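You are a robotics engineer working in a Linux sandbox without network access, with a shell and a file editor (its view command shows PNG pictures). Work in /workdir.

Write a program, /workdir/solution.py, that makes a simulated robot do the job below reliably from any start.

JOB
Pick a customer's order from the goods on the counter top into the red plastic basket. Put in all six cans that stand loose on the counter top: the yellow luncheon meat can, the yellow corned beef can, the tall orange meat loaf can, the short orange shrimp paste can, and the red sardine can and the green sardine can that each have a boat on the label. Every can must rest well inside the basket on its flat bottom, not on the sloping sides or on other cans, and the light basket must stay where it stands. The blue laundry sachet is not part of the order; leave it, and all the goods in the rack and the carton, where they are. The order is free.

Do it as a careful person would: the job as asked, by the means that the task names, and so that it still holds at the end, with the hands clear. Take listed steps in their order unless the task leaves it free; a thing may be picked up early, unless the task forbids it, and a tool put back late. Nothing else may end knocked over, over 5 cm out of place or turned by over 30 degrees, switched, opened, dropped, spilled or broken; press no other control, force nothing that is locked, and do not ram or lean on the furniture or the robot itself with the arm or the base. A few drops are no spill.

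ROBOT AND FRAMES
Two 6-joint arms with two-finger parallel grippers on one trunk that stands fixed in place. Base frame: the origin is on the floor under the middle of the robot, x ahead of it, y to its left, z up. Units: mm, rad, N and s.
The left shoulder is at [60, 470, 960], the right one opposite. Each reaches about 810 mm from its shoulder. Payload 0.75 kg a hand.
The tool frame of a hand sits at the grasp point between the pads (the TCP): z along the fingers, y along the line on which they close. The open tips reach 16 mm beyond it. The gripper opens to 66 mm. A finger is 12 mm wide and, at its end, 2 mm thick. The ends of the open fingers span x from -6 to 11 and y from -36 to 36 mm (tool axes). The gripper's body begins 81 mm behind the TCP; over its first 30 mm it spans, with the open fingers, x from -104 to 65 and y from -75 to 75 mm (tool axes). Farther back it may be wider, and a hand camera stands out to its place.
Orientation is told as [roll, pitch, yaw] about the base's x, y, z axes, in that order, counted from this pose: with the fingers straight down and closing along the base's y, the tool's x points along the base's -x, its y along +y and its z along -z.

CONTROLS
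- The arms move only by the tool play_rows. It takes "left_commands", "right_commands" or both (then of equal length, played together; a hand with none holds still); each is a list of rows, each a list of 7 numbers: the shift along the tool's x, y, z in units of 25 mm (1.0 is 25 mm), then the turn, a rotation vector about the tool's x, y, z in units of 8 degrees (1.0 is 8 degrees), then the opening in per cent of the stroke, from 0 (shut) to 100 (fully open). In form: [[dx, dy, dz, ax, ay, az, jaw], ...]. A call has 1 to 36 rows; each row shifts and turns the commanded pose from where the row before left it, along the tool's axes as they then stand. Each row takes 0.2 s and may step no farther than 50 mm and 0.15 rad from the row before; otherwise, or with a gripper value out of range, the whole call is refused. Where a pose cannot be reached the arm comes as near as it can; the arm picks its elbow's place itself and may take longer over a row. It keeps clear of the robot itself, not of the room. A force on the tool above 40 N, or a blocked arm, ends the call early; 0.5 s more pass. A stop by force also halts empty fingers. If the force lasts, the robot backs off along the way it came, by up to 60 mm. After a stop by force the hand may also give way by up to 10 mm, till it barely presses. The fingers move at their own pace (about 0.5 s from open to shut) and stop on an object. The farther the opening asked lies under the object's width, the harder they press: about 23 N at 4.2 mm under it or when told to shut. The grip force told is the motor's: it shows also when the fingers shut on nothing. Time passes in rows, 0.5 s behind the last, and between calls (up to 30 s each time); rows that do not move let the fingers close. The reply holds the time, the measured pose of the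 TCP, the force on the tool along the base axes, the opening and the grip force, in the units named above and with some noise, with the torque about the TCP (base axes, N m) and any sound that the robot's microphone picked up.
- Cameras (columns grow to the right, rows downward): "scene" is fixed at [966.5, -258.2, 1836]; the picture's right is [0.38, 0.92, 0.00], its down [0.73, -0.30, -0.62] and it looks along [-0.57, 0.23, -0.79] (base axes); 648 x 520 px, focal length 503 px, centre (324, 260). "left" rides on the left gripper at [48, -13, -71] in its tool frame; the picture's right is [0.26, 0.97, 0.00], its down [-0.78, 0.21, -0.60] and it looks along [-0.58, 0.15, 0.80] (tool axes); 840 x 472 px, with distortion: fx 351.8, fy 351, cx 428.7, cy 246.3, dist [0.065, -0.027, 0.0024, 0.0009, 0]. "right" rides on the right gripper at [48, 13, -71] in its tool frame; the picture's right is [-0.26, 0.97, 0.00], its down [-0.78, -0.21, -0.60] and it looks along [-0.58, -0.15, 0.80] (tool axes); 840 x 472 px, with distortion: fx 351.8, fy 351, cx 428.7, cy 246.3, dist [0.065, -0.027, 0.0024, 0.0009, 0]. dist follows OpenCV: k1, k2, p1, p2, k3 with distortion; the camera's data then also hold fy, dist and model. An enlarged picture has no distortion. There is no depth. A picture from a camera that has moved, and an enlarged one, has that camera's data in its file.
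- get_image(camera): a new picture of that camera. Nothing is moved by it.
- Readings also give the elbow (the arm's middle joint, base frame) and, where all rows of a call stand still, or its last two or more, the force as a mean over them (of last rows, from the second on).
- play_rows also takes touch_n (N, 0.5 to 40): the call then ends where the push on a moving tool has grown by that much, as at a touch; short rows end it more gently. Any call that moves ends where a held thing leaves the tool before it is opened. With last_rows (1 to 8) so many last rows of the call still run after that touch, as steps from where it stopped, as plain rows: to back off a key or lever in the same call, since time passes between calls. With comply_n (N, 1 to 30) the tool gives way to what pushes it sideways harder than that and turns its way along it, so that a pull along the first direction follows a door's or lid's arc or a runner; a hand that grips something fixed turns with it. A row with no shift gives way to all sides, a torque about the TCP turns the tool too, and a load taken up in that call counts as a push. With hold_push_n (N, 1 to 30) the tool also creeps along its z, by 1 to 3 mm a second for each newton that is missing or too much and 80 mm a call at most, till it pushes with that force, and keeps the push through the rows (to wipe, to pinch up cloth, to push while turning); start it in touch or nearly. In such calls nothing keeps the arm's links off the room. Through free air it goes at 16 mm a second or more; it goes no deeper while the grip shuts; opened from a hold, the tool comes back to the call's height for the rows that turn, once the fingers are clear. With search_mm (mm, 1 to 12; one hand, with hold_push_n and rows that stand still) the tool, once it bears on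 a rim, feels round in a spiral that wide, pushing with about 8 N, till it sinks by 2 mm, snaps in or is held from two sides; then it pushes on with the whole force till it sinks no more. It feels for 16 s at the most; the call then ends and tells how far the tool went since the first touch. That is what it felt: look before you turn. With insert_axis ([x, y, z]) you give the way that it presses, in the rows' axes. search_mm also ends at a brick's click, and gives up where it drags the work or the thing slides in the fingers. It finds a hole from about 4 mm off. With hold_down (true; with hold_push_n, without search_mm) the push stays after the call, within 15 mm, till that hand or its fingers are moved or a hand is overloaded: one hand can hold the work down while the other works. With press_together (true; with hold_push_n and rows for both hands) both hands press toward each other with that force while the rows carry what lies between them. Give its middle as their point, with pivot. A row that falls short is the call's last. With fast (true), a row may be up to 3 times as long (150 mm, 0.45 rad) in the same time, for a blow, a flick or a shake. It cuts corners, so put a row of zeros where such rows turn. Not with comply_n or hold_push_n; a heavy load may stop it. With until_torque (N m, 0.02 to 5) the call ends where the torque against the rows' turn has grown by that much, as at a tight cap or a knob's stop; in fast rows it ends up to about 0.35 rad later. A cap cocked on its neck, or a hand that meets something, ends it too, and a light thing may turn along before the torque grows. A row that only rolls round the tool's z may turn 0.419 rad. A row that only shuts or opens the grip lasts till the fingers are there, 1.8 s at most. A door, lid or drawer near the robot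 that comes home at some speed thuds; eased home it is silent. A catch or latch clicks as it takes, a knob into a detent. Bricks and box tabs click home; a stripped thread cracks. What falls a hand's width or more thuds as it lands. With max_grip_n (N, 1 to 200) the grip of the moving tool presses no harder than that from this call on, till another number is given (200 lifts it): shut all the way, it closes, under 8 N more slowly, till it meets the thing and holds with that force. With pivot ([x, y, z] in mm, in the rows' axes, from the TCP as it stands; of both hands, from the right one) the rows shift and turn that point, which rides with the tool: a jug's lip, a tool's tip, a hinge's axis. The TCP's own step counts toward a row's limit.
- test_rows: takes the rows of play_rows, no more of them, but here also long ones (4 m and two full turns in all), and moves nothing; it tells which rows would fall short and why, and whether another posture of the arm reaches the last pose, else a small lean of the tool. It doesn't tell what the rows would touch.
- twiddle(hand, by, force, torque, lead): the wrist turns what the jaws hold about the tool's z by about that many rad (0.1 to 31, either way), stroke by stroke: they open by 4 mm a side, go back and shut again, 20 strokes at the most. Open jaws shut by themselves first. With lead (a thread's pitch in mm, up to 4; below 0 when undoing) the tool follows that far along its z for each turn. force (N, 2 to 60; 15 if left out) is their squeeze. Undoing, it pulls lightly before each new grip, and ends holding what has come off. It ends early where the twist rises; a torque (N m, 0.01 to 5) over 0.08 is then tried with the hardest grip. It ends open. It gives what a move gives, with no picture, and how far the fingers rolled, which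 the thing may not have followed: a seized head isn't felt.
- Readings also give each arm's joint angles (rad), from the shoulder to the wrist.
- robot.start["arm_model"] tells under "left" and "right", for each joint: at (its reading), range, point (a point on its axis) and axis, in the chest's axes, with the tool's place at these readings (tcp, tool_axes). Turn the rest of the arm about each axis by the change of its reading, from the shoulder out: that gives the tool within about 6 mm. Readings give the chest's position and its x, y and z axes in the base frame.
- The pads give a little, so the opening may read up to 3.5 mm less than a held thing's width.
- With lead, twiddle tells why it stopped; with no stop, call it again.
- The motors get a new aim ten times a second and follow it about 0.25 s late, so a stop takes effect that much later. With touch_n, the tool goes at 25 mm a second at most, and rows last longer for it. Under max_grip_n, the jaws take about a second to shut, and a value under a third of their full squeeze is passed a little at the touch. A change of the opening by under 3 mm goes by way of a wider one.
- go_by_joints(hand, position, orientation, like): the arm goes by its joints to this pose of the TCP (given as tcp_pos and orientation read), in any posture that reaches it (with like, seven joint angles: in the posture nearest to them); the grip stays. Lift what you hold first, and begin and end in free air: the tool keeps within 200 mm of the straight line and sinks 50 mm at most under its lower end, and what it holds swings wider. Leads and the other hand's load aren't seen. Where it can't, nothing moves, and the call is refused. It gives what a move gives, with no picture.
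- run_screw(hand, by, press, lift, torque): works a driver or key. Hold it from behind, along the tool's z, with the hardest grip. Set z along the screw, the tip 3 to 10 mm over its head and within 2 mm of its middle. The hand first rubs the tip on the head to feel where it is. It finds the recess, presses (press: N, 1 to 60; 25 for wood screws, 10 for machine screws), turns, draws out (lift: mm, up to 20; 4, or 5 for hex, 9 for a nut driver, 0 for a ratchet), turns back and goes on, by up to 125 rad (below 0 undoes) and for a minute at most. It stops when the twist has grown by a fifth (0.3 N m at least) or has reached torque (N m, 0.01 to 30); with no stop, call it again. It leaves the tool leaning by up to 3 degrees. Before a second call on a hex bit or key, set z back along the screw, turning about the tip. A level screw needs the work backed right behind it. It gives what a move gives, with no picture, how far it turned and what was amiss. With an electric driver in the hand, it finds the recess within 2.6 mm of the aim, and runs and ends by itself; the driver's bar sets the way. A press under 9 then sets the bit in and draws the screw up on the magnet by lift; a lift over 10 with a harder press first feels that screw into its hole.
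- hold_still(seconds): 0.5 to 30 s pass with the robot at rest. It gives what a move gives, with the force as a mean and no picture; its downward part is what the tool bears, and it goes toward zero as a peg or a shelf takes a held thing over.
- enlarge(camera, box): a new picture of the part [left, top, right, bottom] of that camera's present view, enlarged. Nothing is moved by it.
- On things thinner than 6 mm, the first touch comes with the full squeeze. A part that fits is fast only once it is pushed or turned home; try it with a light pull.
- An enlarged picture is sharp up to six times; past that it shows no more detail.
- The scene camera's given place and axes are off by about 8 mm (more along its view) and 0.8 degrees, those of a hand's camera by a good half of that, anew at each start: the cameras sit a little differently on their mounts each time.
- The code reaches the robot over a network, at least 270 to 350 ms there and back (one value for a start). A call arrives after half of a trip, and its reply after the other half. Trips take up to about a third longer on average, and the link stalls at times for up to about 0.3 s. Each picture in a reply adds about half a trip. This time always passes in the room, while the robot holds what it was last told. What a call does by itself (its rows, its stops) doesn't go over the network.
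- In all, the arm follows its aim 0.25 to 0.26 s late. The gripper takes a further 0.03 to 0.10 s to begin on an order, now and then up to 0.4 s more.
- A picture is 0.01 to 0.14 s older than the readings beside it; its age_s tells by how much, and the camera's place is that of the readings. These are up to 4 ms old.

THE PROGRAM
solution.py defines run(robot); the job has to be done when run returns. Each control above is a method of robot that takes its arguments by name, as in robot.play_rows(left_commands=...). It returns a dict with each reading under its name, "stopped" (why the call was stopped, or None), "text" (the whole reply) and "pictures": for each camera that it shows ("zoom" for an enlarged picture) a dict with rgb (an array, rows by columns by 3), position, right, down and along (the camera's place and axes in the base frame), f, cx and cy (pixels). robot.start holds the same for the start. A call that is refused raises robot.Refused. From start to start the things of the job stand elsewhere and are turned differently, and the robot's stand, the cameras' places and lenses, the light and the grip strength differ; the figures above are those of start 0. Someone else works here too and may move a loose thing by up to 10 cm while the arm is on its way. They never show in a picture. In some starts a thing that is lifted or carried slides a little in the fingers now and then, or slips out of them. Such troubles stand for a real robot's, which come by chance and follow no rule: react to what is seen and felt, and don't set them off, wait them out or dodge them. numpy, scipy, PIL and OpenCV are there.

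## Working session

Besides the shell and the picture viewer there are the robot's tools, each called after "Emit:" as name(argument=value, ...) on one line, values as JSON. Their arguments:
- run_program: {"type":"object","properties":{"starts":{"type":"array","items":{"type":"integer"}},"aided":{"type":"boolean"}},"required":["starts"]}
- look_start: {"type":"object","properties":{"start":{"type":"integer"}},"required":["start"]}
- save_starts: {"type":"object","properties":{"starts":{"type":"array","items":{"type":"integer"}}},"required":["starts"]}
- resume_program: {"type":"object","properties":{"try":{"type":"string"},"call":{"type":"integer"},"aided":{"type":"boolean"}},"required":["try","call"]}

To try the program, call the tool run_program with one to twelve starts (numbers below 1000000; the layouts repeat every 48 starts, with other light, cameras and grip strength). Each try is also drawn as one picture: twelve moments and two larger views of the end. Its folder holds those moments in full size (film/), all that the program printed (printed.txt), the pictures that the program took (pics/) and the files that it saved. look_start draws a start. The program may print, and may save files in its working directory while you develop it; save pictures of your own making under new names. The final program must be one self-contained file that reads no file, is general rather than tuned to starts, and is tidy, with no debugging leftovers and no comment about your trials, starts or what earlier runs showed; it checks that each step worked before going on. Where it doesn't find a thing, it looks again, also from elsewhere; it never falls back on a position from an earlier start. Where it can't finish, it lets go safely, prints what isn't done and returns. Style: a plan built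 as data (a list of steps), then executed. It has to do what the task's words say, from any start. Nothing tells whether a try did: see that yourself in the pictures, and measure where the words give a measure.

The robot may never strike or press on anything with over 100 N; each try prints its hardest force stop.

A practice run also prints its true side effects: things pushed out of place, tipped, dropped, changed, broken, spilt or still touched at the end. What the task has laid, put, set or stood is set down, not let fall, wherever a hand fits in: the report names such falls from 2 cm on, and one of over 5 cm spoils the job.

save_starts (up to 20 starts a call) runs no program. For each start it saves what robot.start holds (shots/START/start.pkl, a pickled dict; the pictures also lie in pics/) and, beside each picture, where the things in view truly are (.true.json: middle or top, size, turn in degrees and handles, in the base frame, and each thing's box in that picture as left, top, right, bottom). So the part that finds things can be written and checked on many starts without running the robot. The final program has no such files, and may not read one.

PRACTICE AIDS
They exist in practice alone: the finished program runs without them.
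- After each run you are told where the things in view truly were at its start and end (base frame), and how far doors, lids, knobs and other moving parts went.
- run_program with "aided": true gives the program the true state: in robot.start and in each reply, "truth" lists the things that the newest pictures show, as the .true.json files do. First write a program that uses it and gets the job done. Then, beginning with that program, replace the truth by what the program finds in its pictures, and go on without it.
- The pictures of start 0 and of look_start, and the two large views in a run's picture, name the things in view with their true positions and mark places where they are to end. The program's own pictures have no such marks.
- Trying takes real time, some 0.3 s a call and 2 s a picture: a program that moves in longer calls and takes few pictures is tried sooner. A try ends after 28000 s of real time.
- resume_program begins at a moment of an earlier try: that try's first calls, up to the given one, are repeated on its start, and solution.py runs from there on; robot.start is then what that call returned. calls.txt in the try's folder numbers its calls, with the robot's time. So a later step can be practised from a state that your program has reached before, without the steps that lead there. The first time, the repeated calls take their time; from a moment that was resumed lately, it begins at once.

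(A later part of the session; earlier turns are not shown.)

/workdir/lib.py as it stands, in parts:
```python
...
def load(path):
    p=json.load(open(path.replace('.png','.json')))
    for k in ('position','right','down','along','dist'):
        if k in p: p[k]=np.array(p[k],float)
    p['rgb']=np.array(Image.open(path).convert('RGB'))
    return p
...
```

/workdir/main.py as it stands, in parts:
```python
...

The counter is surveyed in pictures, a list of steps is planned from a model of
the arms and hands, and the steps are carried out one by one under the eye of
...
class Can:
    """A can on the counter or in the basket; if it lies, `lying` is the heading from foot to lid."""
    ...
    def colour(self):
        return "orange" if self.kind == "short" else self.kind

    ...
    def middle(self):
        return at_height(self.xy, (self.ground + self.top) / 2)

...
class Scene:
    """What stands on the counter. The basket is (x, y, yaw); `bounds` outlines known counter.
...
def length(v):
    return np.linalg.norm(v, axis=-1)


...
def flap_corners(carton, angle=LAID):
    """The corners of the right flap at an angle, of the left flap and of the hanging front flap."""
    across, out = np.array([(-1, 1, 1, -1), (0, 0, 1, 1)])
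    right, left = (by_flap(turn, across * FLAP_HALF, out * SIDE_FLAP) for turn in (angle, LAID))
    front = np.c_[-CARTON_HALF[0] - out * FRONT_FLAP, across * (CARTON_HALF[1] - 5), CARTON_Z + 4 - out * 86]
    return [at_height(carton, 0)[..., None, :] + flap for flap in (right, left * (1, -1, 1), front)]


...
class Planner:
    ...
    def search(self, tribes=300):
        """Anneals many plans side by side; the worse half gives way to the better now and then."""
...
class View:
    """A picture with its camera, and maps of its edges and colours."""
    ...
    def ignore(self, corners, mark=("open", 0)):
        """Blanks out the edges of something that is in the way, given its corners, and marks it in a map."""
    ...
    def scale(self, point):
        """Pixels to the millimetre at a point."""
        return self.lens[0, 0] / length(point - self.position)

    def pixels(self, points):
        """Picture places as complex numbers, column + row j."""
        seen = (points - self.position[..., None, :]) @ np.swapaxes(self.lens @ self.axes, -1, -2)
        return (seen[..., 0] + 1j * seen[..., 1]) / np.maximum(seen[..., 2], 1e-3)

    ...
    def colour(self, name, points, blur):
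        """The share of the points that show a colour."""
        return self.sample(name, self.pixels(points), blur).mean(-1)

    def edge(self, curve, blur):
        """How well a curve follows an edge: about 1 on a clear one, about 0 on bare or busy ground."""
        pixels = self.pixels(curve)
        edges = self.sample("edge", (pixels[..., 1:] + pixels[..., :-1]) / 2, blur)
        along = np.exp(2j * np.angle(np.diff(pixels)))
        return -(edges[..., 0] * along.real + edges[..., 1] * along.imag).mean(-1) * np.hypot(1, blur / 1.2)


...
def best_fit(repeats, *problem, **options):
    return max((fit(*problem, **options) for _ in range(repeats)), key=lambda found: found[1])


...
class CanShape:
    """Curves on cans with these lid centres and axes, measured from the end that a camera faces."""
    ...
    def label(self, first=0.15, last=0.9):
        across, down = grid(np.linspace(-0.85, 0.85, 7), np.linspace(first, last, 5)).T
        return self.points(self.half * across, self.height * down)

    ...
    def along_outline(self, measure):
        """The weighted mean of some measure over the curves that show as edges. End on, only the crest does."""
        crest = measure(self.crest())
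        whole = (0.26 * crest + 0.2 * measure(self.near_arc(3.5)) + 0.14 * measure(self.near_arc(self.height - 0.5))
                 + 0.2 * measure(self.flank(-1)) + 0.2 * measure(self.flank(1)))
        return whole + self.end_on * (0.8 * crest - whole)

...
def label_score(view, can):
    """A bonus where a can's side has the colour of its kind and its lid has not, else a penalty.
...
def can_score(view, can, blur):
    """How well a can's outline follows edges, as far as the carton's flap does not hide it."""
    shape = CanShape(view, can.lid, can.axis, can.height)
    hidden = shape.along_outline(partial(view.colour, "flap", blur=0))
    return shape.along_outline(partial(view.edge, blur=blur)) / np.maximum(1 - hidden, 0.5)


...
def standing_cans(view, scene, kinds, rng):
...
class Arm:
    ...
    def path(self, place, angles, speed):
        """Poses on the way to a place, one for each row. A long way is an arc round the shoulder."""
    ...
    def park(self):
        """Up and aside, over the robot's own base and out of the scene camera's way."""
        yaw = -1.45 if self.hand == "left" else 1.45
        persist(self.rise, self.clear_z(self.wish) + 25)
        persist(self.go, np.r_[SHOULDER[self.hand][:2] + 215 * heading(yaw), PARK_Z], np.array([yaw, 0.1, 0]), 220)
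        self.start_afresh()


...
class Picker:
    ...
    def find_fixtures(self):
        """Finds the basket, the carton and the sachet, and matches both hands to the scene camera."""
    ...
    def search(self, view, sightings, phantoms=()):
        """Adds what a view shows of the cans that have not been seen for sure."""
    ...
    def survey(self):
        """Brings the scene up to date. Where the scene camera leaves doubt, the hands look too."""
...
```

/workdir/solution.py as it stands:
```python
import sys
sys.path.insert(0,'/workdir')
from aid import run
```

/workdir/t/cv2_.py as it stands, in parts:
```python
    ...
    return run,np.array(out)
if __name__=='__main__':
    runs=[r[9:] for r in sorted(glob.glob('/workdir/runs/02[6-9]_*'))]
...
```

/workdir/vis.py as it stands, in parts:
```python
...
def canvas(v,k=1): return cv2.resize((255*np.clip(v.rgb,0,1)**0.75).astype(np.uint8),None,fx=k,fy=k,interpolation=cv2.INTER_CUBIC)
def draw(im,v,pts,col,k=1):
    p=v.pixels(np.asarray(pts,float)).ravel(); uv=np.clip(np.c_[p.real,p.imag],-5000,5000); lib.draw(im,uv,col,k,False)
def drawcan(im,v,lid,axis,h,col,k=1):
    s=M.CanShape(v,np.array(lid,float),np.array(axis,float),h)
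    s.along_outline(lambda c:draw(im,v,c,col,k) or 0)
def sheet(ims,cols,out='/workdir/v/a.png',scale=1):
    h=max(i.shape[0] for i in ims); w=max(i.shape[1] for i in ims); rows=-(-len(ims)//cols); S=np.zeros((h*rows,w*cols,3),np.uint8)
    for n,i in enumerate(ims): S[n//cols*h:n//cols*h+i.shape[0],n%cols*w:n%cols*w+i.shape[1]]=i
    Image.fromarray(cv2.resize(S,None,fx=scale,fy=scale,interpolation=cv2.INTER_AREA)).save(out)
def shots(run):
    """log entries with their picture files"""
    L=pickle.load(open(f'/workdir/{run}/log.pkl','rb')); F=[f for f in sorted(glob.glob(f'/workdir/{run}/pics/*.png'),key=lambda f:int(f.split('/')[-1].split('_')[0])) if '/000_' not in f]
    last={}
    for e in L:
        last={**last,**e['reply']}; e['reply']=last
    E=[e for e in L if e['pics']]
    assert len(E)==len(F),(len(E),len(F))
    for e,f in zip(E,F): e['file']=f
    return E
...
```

Emit:
run_program(starts=[47,45,43,7], aided=true)

```text
start 47: the program ran to its end; ended at 916 s after 370 calls; force stops 1, the hardest at 40 N; side effects: none; picture: runs/034_start47/film.png
truly, at the start (base frame, mm): shrimp paste can middle [635.0, -186.0, 947.0], turned -177.0 degrees; plastic basket middle [530.0, 57.0, 963.0], turned -178.0 degrees; luncheon meat can middle [353.0, 243.0, 964.0], turned 122.0 degrees; boat-label sardine can middle [393.0, -183.0, 964.0], turned 15.0 degrees; boat-label sardine can middle [625.0, 216.0, 964.0], turned 85.0 degrees; corned beef can middle [373.0, 378.0, 964.0], turned 25.0 degrees; meat loaf can middle [486.0, -298.0, 964.0], turned 176.0 degrees; red basket handle middle [528.0, 121.0, 1010.0], turned to -0.0 degrees (shut 0.0, open 180.0); price card middle [580.0, -350.0, 920.0], turned -82.0 degrees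; sardine carton front flap middle [543.0, 400.0, 983.0], turned to 248.0 degrees (shut 0.0, open 252.0); sardine carton right flap middle [655.0, 229.0, 1017.0], turned to 186.0 degrees (shut 0.0, open 194.0); card drawer middle [398.0, 432.0, 848.0], slid to 0.0 (shut 0.0, open 280.0); fish-label sardine can middle [655.0, 313.0, 968.0], turned 92.0 degrees
truly, at the end (base frame, mm): shrimp paste can middle [549.0, 6.0, 950.0], turned 123.0 degrees; plastic basket middle [531.0, 57.0, 963.0], turned -178.0 degrees; luncheon meat can middle [613.0, 44.0, 967.0], turned 123.0 degrees; boat-label sardine can middle [482.0, 22.0, 967.0], turned 35.0 degrees; boat-label sardine can middle [457.0, 82.0, 967.0], turned 34.0 degrees; corned beef can middle [575.0, 102.0, 967.0], turned 45.0 degrees; meat loaf can middle [523.0, 80.0, 967.0], turned -154.0 degrees; cloth drawer middle [398.0, -141.0, 848.0], slid to 0.0 (shut 0.0, open 280.0); card drawer middle [398.0, 432.0, 848.0], slid to 0.0 (shut 0.0, open 280.0)
truly, parts that move: red basket handle turns from 0 (shut) to 180 (open) degrees: -0 at the start, -0 to -0 on the way, -0 at the end; sardine carton front flap turns from 0 (shut) to 252 (open) degrees: 248 at the start, 248 to 248.1 on the way, 248.1 at the end; sardine carton right flap turns from 0 (shut) to 194 (open) degrees: 186 at the start, 52.1 to 187.8 on the way, 187.8 at the end; card drawer slides from 0 (shut) to 280 (open) mm: 0 at the start, 0 to 0 on the way, 0 at the end; cloth drawer slides from 0 (shut) to 280 (open) mm: 0 at the start, 0 to 0 on the way, 0 at the end; sardine carton back flap turns from 0 (shut) to 196 (open) degrees: 192.1 at the start, 192.1 to 192.1 on the way, 192.1 at the end; sardine carton left flap turns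 from 0 (shut) to 194 (open) degrees: 186.1 at the start, 186.1 to 186.1 on the way, 186.1 at the end

start 45: the program ran to its end; ended at 733 s after 317 calls; force stops 0; side effects: none; picture: runs/034_start45/film.png
truly, at the start (base frame, mm): shrimp paste can middle [530.0, -145.0, 947.0], turned 101.0 degrees; plastic basket middle [412.0, 81.0, 963.0], turned 8.0 degrees; luncheon meat can middle [338.0, 326.0, 964.0], turned 130.0 degrees; boat-label sardine can middle [412.0, -246.0, 964.0], turned 138.0 degrees; boat-label sardine can middle [661.0, 249.0, 964.0], turned -63.0 degrees; corned beef can middle [428.0, 491.0, 964.0], turned -116.0 degrees; meat loaf can middle [528.0, -306.0, 964.0], turned 90.0 degrees; red basket handle middle [421.0, 17.0, 1010.0], turned to -0.0 degrees (shut 0.0, open 180.0); price card middle [630.0, -300.0, 920.0], turned -82.0 degrees
truly, at the end (base frame, mm): shrimp paste can middle [443.0, 134.0, 950.0], turned 172.0 degrees; plastic basket middle [413.0, 81.0, 963.0], turned 7.0 degrees; luncheon meat can middle [449.0, 46.0, 967.0], turned 160.0 degrees; boat-label sardine can middle [380.0, 38.0, 967.0], turned -172.0 degrees; boat-label sardine can middle [329.0, 78.0, 967.0], turned -95.0 degrees; corned beef can middle [499.0, 88.0, 967.0], turned -126.0 degrees; meat loaf can middle [377.0, 119.0, 967.0], turned 120.0 degrees; red basket handle middle [421.0, 17.0, 1010.0], turned to -0.0 degrees (shut 0.0, open 180.0)
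truly, parts that move: red basket handle turns from 0 (shut) to 180 (open) degrees: -0 at the start, -0 to -0 on the way, -0 at the end; sardine carton right flap turns from 0 (shut) to 194 (open) degrees: 186 at the start, 55.2 to 190.7 on the way, 190.7 at the end; sardine carton front flap turns from 0 (shut) to 252 (open) degrees: 248 at the start, 248 to 248.1 on the way, 248.1 at the end; cloth drawer slides from 0 (shut) to 280 (open) mm: 0 at the start, 0 to 0 on the way, 0 at the end; sardine carton left flap turns from 0 (shut) to 194 (open) degrees: 186 at the start, 186 to 186.1 on the way, 186.1 at the end; card drawer slides from 0 (shut) to 280 (open) mm: 0 at the start, 0 to 0 on the way, 0 at the end; sardine carton back flap turns from 0 (shut) to 196 (open) degrees: 192.1 at the start, 192.1 to 192.2 on the way, 192.2 at the end

start 43: the program ran to its end; ended at 690 s after 318 calls; force stops 0; side effects: none; picture: runs/034_start43/film.png
truly, at the start (base frame, mm): shrimp paste can middle [638.0, -165.0, 947.0], turned 98.0 degrees; plastic basket middle [365.0, 22.0, 963.0], turned 8.0 degrees; luncheon meat can middle [362.0, 304.0, 964.0], turned -23.0 degrees; boat-label sardine can middle [292.0, -172.0, 964.0], turned -163.0 degrees; boat-label sardine can middle [607.0, 224.0, 964.0], turned 13.0 degrees; corned beef can middle [337.0, 399.0, 964.0], turned -98.0 degrees; meat loaf can middle [393.0, -303.0, 964.0], turned 15.0 degrees; red basket handle middle [374.0, -42.0, 1010.0], turned to -0.0 degrees (shut 0.0, open 180.0); price card middle [580.0, -350.0, 920.0], turned -82.0 degrees; sardine carton front flap middle [543.0, 400.0, 983.0], turned to 248.0 degrees (shut 0.0, open 252.0)
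truly, at the end (base frame, mm): shrimp paste can middle [343.0, 67.0, 950.0], turned 159.0 degrees; plastic basket middle [366.0, 24.0, 963.0], turned 8.0 degrees; luncheon meat can middle [447.0, 13.0, 967.0], turned -43.0 degrees; boat-label sardine can middle [411.0, 67.0, 967.0], turned -177.0 degrees; boat-label sardine can middle [286.0, 29.0, 967.0], turned -48.0 degrees; corned beef can middle [323.0, -28.0, 967.0], turned -168.0 degrees; meat loaf can middle [385.0, 2.0, 967.0], turned 15.0 degrees; red basket handle middle [375.0, -39.0, 1010.0], turned to -0.0 degrees (shut 0.0, open 180.0); cloth drawer middle [398.0, -141.0, 848.0], slid to 0.0 (shut 0.0, open 280.0); card drawer middle [398.0, 432.0, 848.0], slid to 0.0 (shut 0.0, open 280.0)
truly, parts that move: red basket handle turns from 0 (shut) to 180 (open) degrees: -0 at the start, -0 to -0 on the way, -0 at the end; sardine carton front flap turns from 0 (shut) to 252 (open) degrees: 248 at the start, 248 to 248.1 on the way, 248.1 at the end; sardine carton right flap turns from 0 (shut) to 194 (open) degrees: 186 at the start, 52.3 to 191.1 on the way, 191.1 at the end; cloth drawer slides from 0 (shut) to 280 (open) mm: 0 at the start, 0 to 0 on the way, 0 at the end; card drawer slides from 0 (shut) to 280 (open) mm: 0 at the start, 0 to 0 on the way, 0 at the end; sardine carton left flap turns from 0 (shut) to 194 (open) degrees: 186 at the start, 186 to 186.1 on the way, 186.1 at the end; sardine carton back flap turns from 0 (shut) to 196 (open) degrees: 192.1 at the start, 192.1 to 192.2 on the way, 192.2 at the end

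start 7: the program ran to its end; ended at 1028 s after 410 calls; force stops 0; side effects: luncheon top b4 is still touched; luncheon top b4 was dropped, not set down; luncheon meat can was let fall 16 cm into its place; picture: runs/034_start7/film.png
truly, at the start (base frame, mm): shrimp paste can middle [564.0, -255.0, 947.0], turned 117.0 degrees; plastic basket middle [503.0, -25.0, 963.0], turned -95.0 degrees; luncheon meat can middle [279.0, 253.0, 964.0], turned 128.0 degrees; boat-label sardine can middle [341.0, -335.0, 964.0], turned 178.0 degrees; boat-label sardine can middle [573.0, 189.0, 964.0], turned -139.0 degrees; corned beef can middle [381.0, 425.0, 964.0], turned -85.0 degrees; meat loaf can middle [462.0, -291.0, 964.0], turned 176.0 degrees; sardine carton front flap middle [543.0, 400.0, 983.0], turned to 248.0 degrees (shut 0.0, open 252.0); card drawer middle [398.0, 432.0, 848.0], slid to 0.0 (shut 0.0, open 280.0); fish-label sardine can middle [598.0, 487.0, 968.0], turned -92.0 degrees; price card middle [580.0, -350.0, 920.0], turned -82.0 degrees; sardine carton left flap middle [655.0, 571.0, 1017.0], turned to 186.0 degrees (shut 0.0, open 194.0); fish-label sardine can middle [655.0, 487.0, 968.0], turned -163.0 degrees; fish-label sardine can middle [655.0, 429.0, 968.0], turned 19.0 degrees; fish-label sardine can middle [655.0, 371.0, 968.0], turned 2.0 degrees; sardine carton middle [655.0, 400.0, 970.0], turned -90.0 degrees
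truly, at the end (base frame, mm): shrimp paste can middle [533.0, 50.0, 950.0], turned 87.0 degrees; plastic basket middle [504.0, -24.0, 963.0], turned -95.0 degrees; luncheon meat can middle [167.0, 121.0, 859.0], turned 139.0 degrees; boat-label sardine can middle [540.0, -85.0, 967.0], turned 159.0 degrees; boat-label sardine can middle [468.0, 41.0, 967.0], turned -159.0 degrees; corned beef can middle [547.0, -16.0, 967.0], turned -126.0 degrees; meat loaf can middle [482.0, -29.0, 967.0], turned -174.0 degrees; cloth drawer middle [398.0, -141.0, 848.0], slid to 0.0 (shut 0.0, open 280.0); card drawer middle [398.0, 432.0, 848.0], slid to 0.0 (shut 0.0, open 280.0); red basket handle middle [440.0, -19.0, 1010.0], turned to -0.0 degrees (shut 0.0, open 180.0)
truly, parts that move: sardine carton front flap turns from 0 (shut) to 252 (open) degrees: 248 at the start, 248 to 248.1 on the way, 248.1 at the end; card drawer slides from 0 (shut) to 280 (open) mm: 0 at the start, 0 to 0 on the way, 0 at the end; sardine carton left flap turns from 0 (shut) to 194 (open) degrees: 186 at the start, 186 to 186.2 on the way, 186.2 at the end; cloth drawer slides from 0 (shut) to 280 (open) mm: 0 at the start, 0 to 0 on the way, 0 at the end; red basket handle turns from 0 (shut) to 180 (open) degrees: -0 at the start, -0 to -0 on the way, -0 at the end; sardine carton right flap turns from 0 (shut) to 194 (open) degrees: 186 at the start, 56.4 to 189.6 on the way, 189.6 at the end; sardine carton back flap turns from 0 (shut) to 196 (open) degrees: 192.1 at the start, 192.1 to 192.1 on the way, 192.1 at the end
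Trouble: the can slipped out of the fingers.
Not done: the yellow can was not found.
```

```bash
cd /workdir && for s in 47 45 43 7; do echo "=== $s"; grep -E "^FIX|^FOLD|flap seen|^END|^!!|STOP|look_at" runs/034_start$s/notes.txt | cut -c1-220 | awk '/look_at/{n++; next} {if(n) print "   (" n " looks)"; n=0; print}'; grep -m2 "^SURVEY" runs/034_start$s/notes.txt | cut -c1-300; done
```

```text
=== 47
   (2 looks)
FIX 24 basket [527.8  54.4] 182 (array([530.,  57.]), -178.0) carton [652.  397.2] [655. 400.] sachet [705.4 -49.2] shift [-3.6  1.1  4.1] drift {'left': array([-0.9, -2.8,  0. ]), 'right': array([0.9, 2.8, 0. ])} twist 
   (6 looks)
   STOP 191 stopped in row 6 (right hand): the force on the tool passed its limit at 40 N (the readings are from after the stop); the commanded pose is now the measured one []
   (2 looks)
FOLD 245 left 2.2 [-10.  60.   0.] [567.8 223.1 983.6] [ 567.8  309.7 1094.5] true flap -6.0 deg, pivot [655.0, 276.0, 1022.0] (call 243)
   (2 looks)
   flap seen 130.6 alone [131.8, 129.5, 130.6] true flap 127.9 deg, pivot [656.0, 276.0, 1022.0] (call 268)
   (2 looks)
   flap seen 129.5 alone [132.9, 129.5, 129.5] true flap 127.9 deg, pivot [656.0, 276.0, 1022.0] (call 306)
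FOLD 312 left -0.1 [-20.  44.   0.] [ 571.   361.8 1072.6] [ 571.   203.5 1036.3] true flap 127.9 deg, pivot [656.0, 276.0, 1022.0] (call 306)
   (2 looks)
   flap seen -5.7 alone [-5.7, -5.7, -5.7] true flap -7.8 deg, pivot [656.0, 276.0, 1022.0] (call 339)
END t913 calls 370 cpu 376 [('short', 11.4, 0, 923.0), ('yellow', 10.3, 0, 923.0), ('green', 19.0, 0, 923.0), ('red', 10.0, 0, 923.0), ('yellow', 11.8, 0, 923.0), ('orange', 40.5, 0, 923.0)]
SURVEY 37 t93 cpu48 short[634, -187] e1; orange[485, -297] e2; yellow[372, 370] e8; green[392, -182] e2; yellow[353, 240] e3; red[626, 212] e4 | scores [0.88, 0.84, 0.75, 0.73, 0.65, 0.5]
SURVEY 70 t203 cpu118 orange[484, -297] e2; yellow[372, 371] e7; short[383, -77] e1; green[392, -182] e2; yellow[353, 240] e3; red[626, 216] e1 | scores [0.94, 0.85, 0.85, 0.81, 0.75, 0.53]
=== 45
   (2 looks)
FIX 24 basket [417.7  79. ] 186 (array([412.,  81.]), 8.0) carton [714.  448.9] [705. 450.] sachet [781.8 -10. ] shift [ 12.1 -17.5   8.6] drift {'left': array([5.4, 2.9, 0. ]), 'right': array([-5.4, -2.9,  0. ])} twist 
FOLD 184 left 2.2 [ 0. 60.  0.] [629.6 287.5 973.1] [ 629.6  359.  1094.5] true flap -6.0 deg, pivot [705.0, 326.0, 1022.0] (call 172)
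   (2 looks)
   flap seen 120.3 alone [136.4, 150.1, 119.2] true flap 124.8 deg, pivot [705.0, 326.0, 1022.0] (call 207)
   (2 looks)
   flap seen 122.6 alone [136.4, 149.0, 121.5] true flap 124.8 deg, pivot [705.0, 326.0, 1022.0] (call 245)
   (2 looks)
   flap seen 122.6 alone [136.4, 151.3, 122.6] true flap 124.8 deg, pivot [705.0, 326.0, 1022.0] (call 282)
FOLD 288 left -0.1 [-20.  52.   0.] [ 631.6  408.8 1081. ] [ 631.6  255.6 1034.6] true flap 124.8 deg, pivot [705.0, 326.0, 1022.0] (call 282)
   (2 looks)
   flap seen -5.7 alone [-5.7, -14.9, -5.7] true flap -10.7 deg, pivot [705.0, 326.0, 1022.0] (call 311)
END t733 calls 317 cpu 289 [('short', 9.8, 0, 923.0), ('yellow', 20.5, 0, 923.0), ('green', 19.0, 0, 923.0), ('red', 11.4, 0, 923.0), ('yellow', 9.6, 0, 923.0), ('orange', 17.8, 0, 923.0)]
SURVEY 29 t40 cpu26 yellow[434, 497] e8; red[669, 251] e8; yellow[342, 330] e5; orange[533, -313] e8; short[535, -150] e7; green[416, -251] e6 | scores [0.87, 0.79, 0.79, 0.76, 0.69, 0.62]
SURVEY 60 t137 cpu90 yellow[434, 497] e8; red[669, 251] e8; yellow[342, 330] e6; orange[533, -313] e8; green[416, -251] e6; short[448, 136]P e5 | scores [0.97, 0.89, 0.89, 0.86, 0.72, 0.65]
=== 43
   (2 looks)
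FIX 24 basket [360.2  26. ] 6 (array([365.,  22.]), 8.0) carton [651.3 403.8] [655. 400.] sachet [725. -50.] shift [ 1.3 22.5  1.6] drift {'left': array([  1.1, -10.2,   0. ]), 'right': array([-1.1, 10.2,  0. ])} twist [
   (1 looks)
FOLD 185 left 2.2 [ 0. 60.  0.] [561.  198.2 992.8] [ 561.   313.9 1094.5] true flap -6.0 deg, pivot [655.0, 276.0, 1022.0] (call 173)
   (2 looks)
   flap seen 130.6 alone [132.9, -5.7, 130.6] true flap 127.7 deg, pivot [656.0, 276.0, 1022.0] (call 208)
   (2 looks)
   flap seen 131.8 alone [132.9, 17.2, 131.8] true flap 127.7 deg, pivot [656.0, 276.0, 1022.0] (call 245)
   (2 looks)
   flap seen 130.6 alone [132.9, 16.0, 130.6] true flap 127.7 deg, pivot [656.0, 276.0, 1022.0] (call 283)
FOLD 289 left -0.1 [-20.  52.   0.] [ 569.   369.7 1069.2] [ 569.   210.5 1034.6] true flap 127.7 deg, pivot [656.0, 276.0, 1022.0] (call 283)
   (2 looks)
   flap seen -5.7 alone [-5.7, -5.7, -5.7] true flap -11.1 deg, pivot [656.0, 276.0, 1022.0] (call 312)
END t689 calls 318 cpu 283 [('short', 17.1, 0, 923.0), ('yellow', 9.3, 0, 923.0), ('green', 16.2, 0, 923.0), ('red', 12.8, 0, 923.0), ('yellow', 8.2, 0, 923.0), ('orange', 38.3, 0, 923.0)]
SURVEY 33 t72 cpu34 orange[386, -299] e8; yellow[333, 399] e4; green[285, -167] e9; short[633, -161] e7; yellow[358, 305] e5; red[605, 229] e6 | scores [0.73, 0.72, 0.71, 0.67, 0.64, 0.61]
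SURVEY 63 t153 cpu99 orange[386, -299] e8; yellow[333, 399] e4; green[285, -167] e9; yellow[357, 305] e5; red[602, 229] e7; short[337, 72]P e8 | scores [0.82, 0.82, 0.81, 0.74, 0.68, 0.66]
=== 7
   (2 looks)
FIX 24 basket [500.8 -23.9] 265 (array([503., -25.]), -95.0) carton [650.3 400.3] [655. 400.] sachet [682.2 -49. ] shift [ 2.1 -3.9 -0.1] drift {'left': array([-6.9, -1.2,  0. ]), 'right': array([6.9, 1.2, 0. ])} twist [
   STOP 105 stopped in row 7 (left hand): the held thing left the tool; the commanded pose is now the measured one []
!! 106 Trouble: the can slipped out of the fingers.
   (12 looks)
FOLD 225 left 2.2 [10. 68.  0.] [565.2 249.1 984.4] [ 565.2  307.8 1092.5] true flap -6.0 deg, pivot [655.0, 276.0, 1022.0] (call 214)
   (2 looks)
   flap seen 124.9 alone [122.6, -5.7, 126.1] true flap 123.6 deg, pivot [655.0, 276.0, 1022.0] (call 248)
   (2 looks)
   flap seen 127.2 alone [122.6, 3.4, 127.2] true flap 123.6 deg, pivot [655.0, 276.0, 1022.0] (call 287)
   (11 looks)
FOLD 337 left -0.1 [-20.  52.   0.] [ 568.   363.9 1074.4] [ 568.   207.1 1034.6] true flap 123.6 deg, pivot [655.0, 276.0, 1022.0] (call 331)
   (2 looks)
   flap seen -5.7 alone [-5.7, -5.7, -5.7] true flap -9.6 deg, pivot [655.0, 276.0, 1022.0] (call 360)
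   (11 looks)
END t1028 calls 410 cpu 347 [('short', 11.1, 0, 923.0), ('yellow', -299.8, 90, 824.0), ('green', 8.5, 0, 923.0), ('red', 6.1, 0, 923.0), ('yellow', 21.3, 0, 923.0), ('orange', 42.3, 0, 923.0)]
!! 410 Not done: the yellow can was not found.
SURVEY 29 t42 cpu26 orange[461, -289] e2; green[341, -333] e2; red[570, 191] e4; yellow[377, 425] e4; yellow[276, 253] e3; short[562, -253] e3 | scores [0.85, 0.84, 0.79, 0.78, 0.73, 0.68]
SURVEY 61 t141 cpu89 orange[461, -289] e2; green[341, -333] e2; red[570, 191] e4; yellow[377, 425] e4; yellow[276, 253] e3; short[532, 53]P e3 | scores [1.0, 0.94, 0.89, 0.89, 0.83, 0.64]
```

View /workdir/runs/034_start47/film.png

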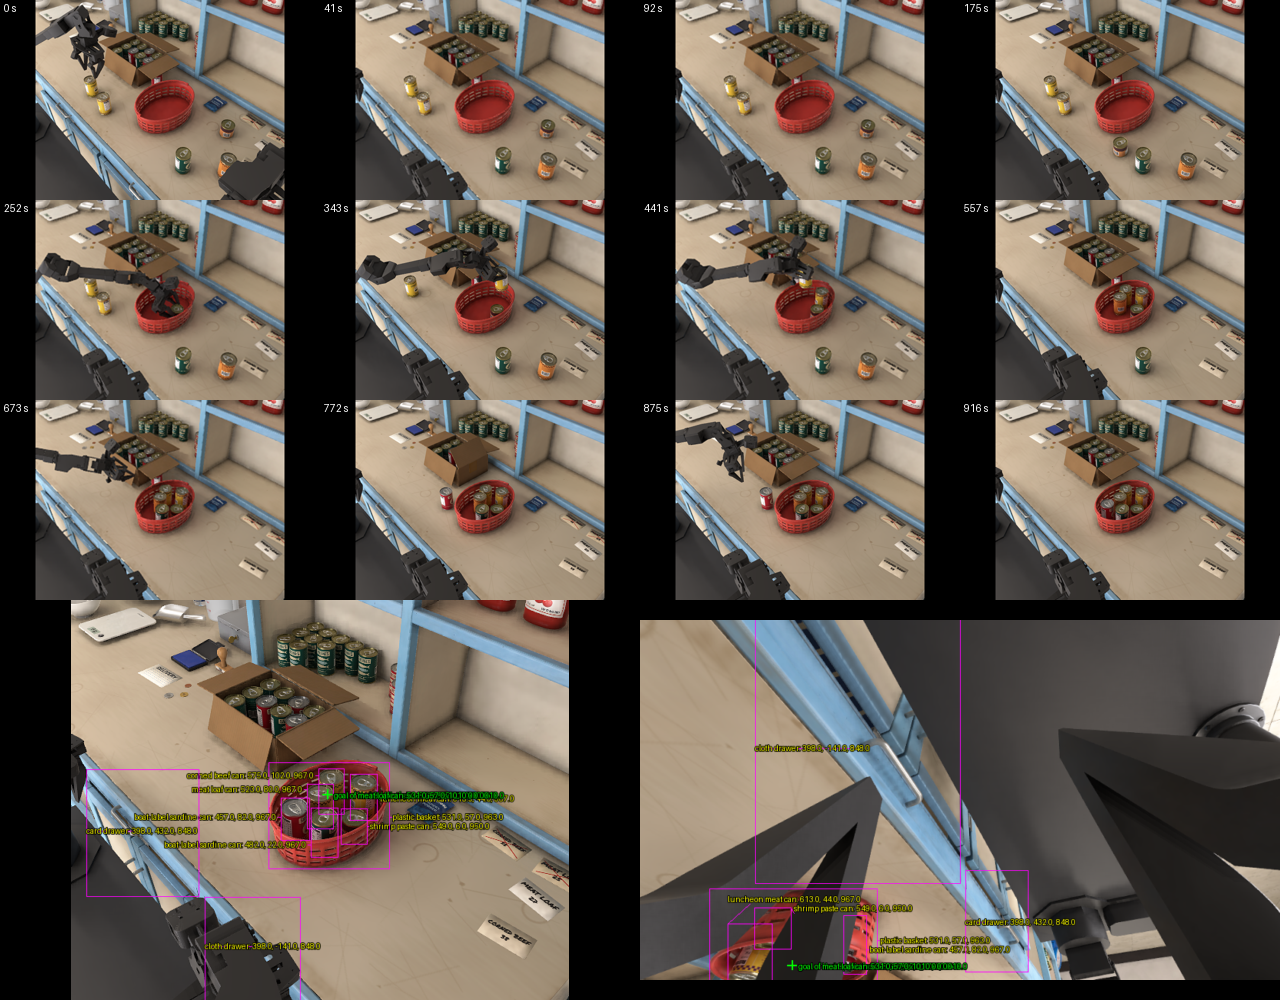

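View /workdir/runs/034_start7/film.png

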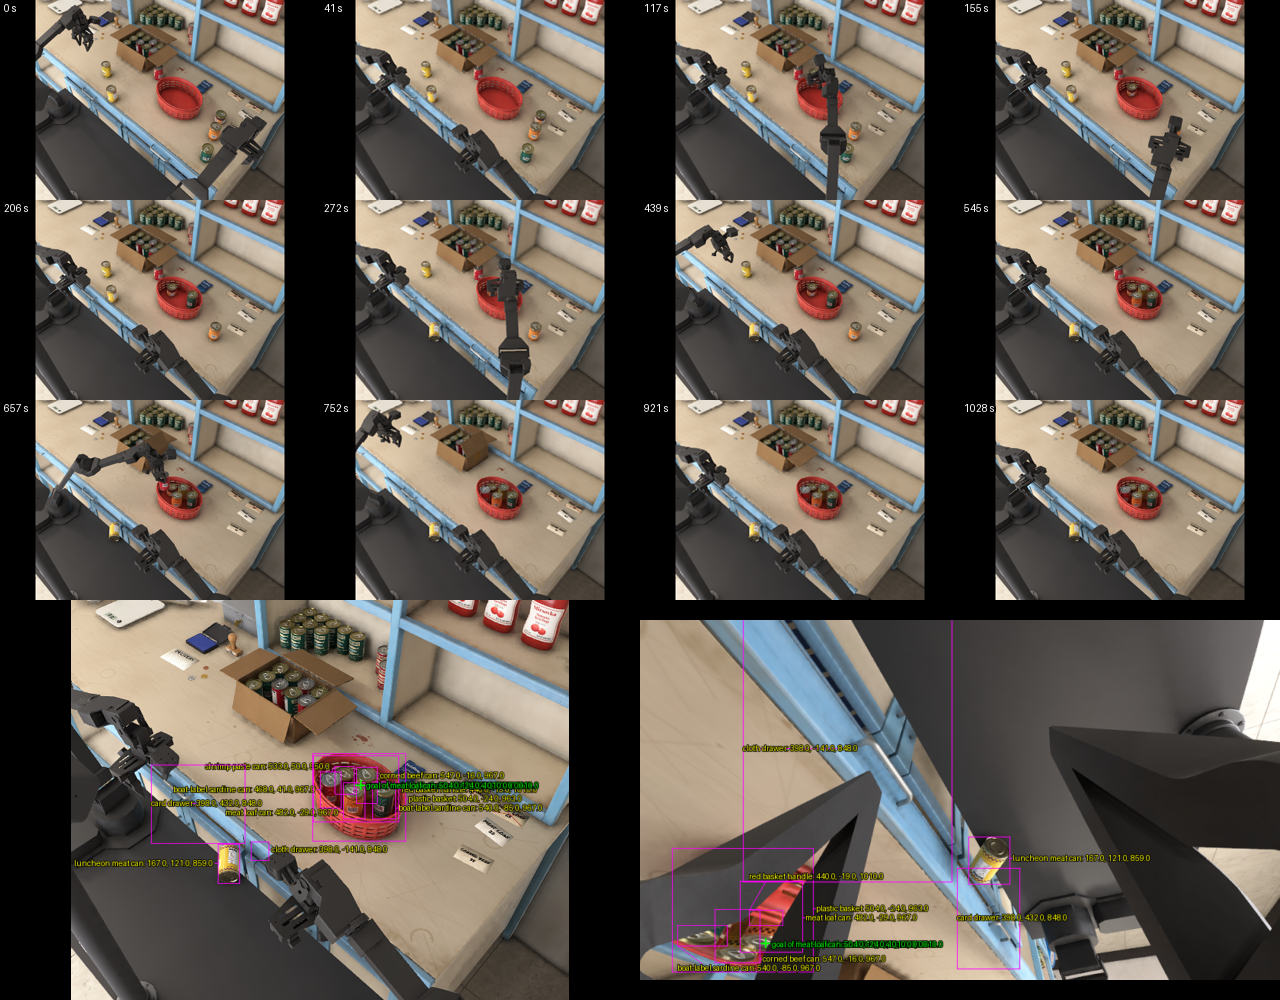

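```bash
cd /workdir/t && cat > replay.py <<'E'
"""replays an aided log through main.py as far as the calls agree, and keeps the views that were searched"""
import sys; sys.path.insert(0,'/workdir')
from vis import *
class End(Exception): pass
class Fake:
    class Refused(Exception): pass
    def __init__(s,run):
        s.L=pickle.load(open(f'/workdir/{run}/log.pkl','rb')); s.i=0
        s.F=iter([f for f in sorted(glob.glob(f'/workdir/{run}/pics/*.png'),key=lambda f:int(f.split('/')[-1].split('_')[0])) if '/000_' not in f])
        S=pickle.load(open(f'/workdir/shots/{int(run.split("start")[1])}/start.pkl','rb')); s.start=S
    def __getattr__(s,name):
        def f(**k):
            if s.i>=len(s.L) or s.L[s.i]['call']!=name: raise End
            e=s.L[s.i]; s.i+=1; r=dict(e['reply']); r['pictures']={}
            for c,p in e['pics'].items(): s.file=next(s.F); r['pictures'][c]={**p,'rgb':np.array(Image.open(s.file).convert('RGB'))}
            return r
        return f
def first_views(run):
    f=f'/workdir/{run}/first.pkl'
    if not os.path.exists(f):
        R=Fake(run); p=M.Picker(R); V=[]; search=p.search
        def spy(view,sightings,phantoms=()):
            V.append((R.file,view.position.copy(),view.axes.copy(),view.lens.copy(),np.float16(view.rgb),{k:m.copy() for k,m in view.maps.items() if not k[1]})); search(view,sightings,phantoms)
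        p.search=spy
        try:
            for a in p.arms.values(): a.park()
            p.find_fixtures(); sc=M.replace(p.scene); p.survey()
        except End: pass
        pickle.dump((V,sc.basket,sc.carton),open(f,'wb'))
    V,b,c=pickle.load(open(f,'rb')); out=[]
    for file,pos,axes,lens,rgb,maps in V:
        v=M.View.__new__(M.View); v.position,v.axes,v.lens,v.rgb,v.maps,v.file=pos,axes,lens,np.float32(rgb),maps,file.split('/')[-1]; out.append(v)
    return out,M.Scene(b,[],c)
if __name__=='__main__':
    run='runs/'+sys.argv[1]; true=np.array(eval(sys.argv[2]),float); V,sc=first_views(run); ims=[]
    for v in V:
        v.ignore(M.flap_corners(sc.carton)[0],('flap',1))
        S=sorted(M.standing_cans(v,sc,{'red'},rng),key=lambda s:-s.score)
        near=[s for s in S if M.length(s.can.xy-true)<15]
        pose,val=M.best_fit(3,lambda xy,b:M.can_score(v,M.Can('red',xy),b),true,(4,4),v.scale(np.r_[true,980]),rng)
        can=M.Can('red',pose); sh=M.CanShape(v,can.lid,can.axis,can.height); parts=[]
        sh.along_outline(lambda c:parts.append((round(float(v.edge(c,.6)),2),round(float(v.colour('flap',c,0)),2))) or 0)
        print(v.file,'found',near and round(near[0].score,2),'others',[(s.can.xy.round().tolist(),round(s.score,2)) for s in S if s not in near][:2],'| at truth',pose-true,'edge %.2f label %.2f red %.2f'%(val,M.label_score(v,can),v.colour('red',sh.label(),.6)),parts)
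        k=3; im=canvas(v,k); drawcan(im,v,can.lid,can.axis,can.height,(0,255,255),k); q=M.flap_corners(sc.carton)[0]; draw(im,v,q[[0,1,2,3,0]],(255,255,0),k)
        p=v.pixels(can.middle[None])[0]*k; X,Y=int(np.clip(p.real-200,0,im.shape[1]-400)),int(np.clip(p.imag-200,0,im.shape[0]-400)); ims.append(im[Y:Y+400,X:X+400])
    sheet(ims,4)
E
python replay.py 034_start47 "(625,216)"
```

```text
034_zoom.png found [] others [([485.0, -297.0], np.float64(0.59)), ([392.0, -182.0], np.float64(0.53))] | at truth [2.8 1.6] edge 0.23 label 0.15 red 0.57 [(-0.0, 1.0), (-0.0, 1.0), (0.04, 0.0), (0.29, 0.64), (0.27, 0.24)]
037_left.png found 0.32 others [([609.0, 244.0], np.float64(0.27)), ([653.0, 251.0], np.float64(0.22))] | at truth [-1.1  1.6] edge 0.25 label 0.07 red 0.25 [(-0.0, 1.0), (-0.0, 1.0), (0.77, 0.15), (-0.0, 1.0), (0.08, 0.82)]
043_left.png found 0.5 others [([392.0, -185.0], np.float64(0.5)), ([598.0, -133.0], np.float64(0.34))] | at truth [ 1.  -3.5] edge 0.40 label 0.10 red 0.32 [(-0.0, 1.0), (-0.0, 1.0), (0.85, 0.0), (0.22, 0.64), (0.19, 0.73)]
```

View /workdir/v/a.png

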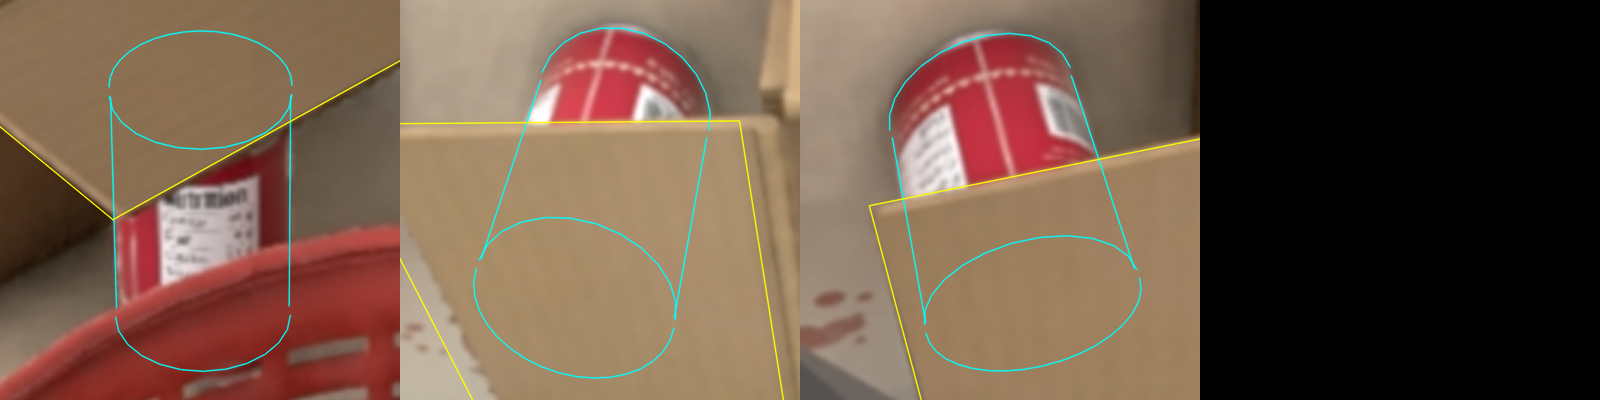

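```bash
cd /workdir; ls; ls src; wc -l src/*; cat build.sh use.sh; cat t/ed.py
```

```text
__pycache__
aid.py
build.sh
dev.py
exp1.py
exp2.py
exp3.py
kin.py
lib.py
main.py
main_031.py
mont.py
mot.py
pics
runs
shots
showlog.py
solution.py
src
src_021
src_025
src_027
src_029
src_031
src_old
start0
t
t1.py
t2.py
t3.py
t4.py
tplan.py
use.sh
v
vis.py
p0_head.py
p1_geom.py
p2a_plan.py
p2b_awkward.py
p3a_view.py
p3b_find.py
p3c_eyes.py
p4_arm.py
p5_job.py
  188 src/p0_head.py
  227 src/p1_geom.py
  220 src/p2a_plan.py
  149 src/p2b_awkward.py
  228 src/p3a_view.py
  252 src/p3b_find.py
  114 src/p3c_eyes.py
  197 src/p4_arm.py
  286 src/p5_job.py
 1861 total
cd /workdir; cat src/p*.py > main.py
printf "import sys\nsys.path.insert(0,'/workdir')\nfrom $1 import run\n" > /workdir/solution.py
def edit(p,*pairs):
    p='/workdir/'+p; s=open(p).read()
    for a,b in pairs:
        assert s.count(a)==1,(p,a,s.count(a))
        s=s.replace(a,b)
    open(p,'w').write(s)
```

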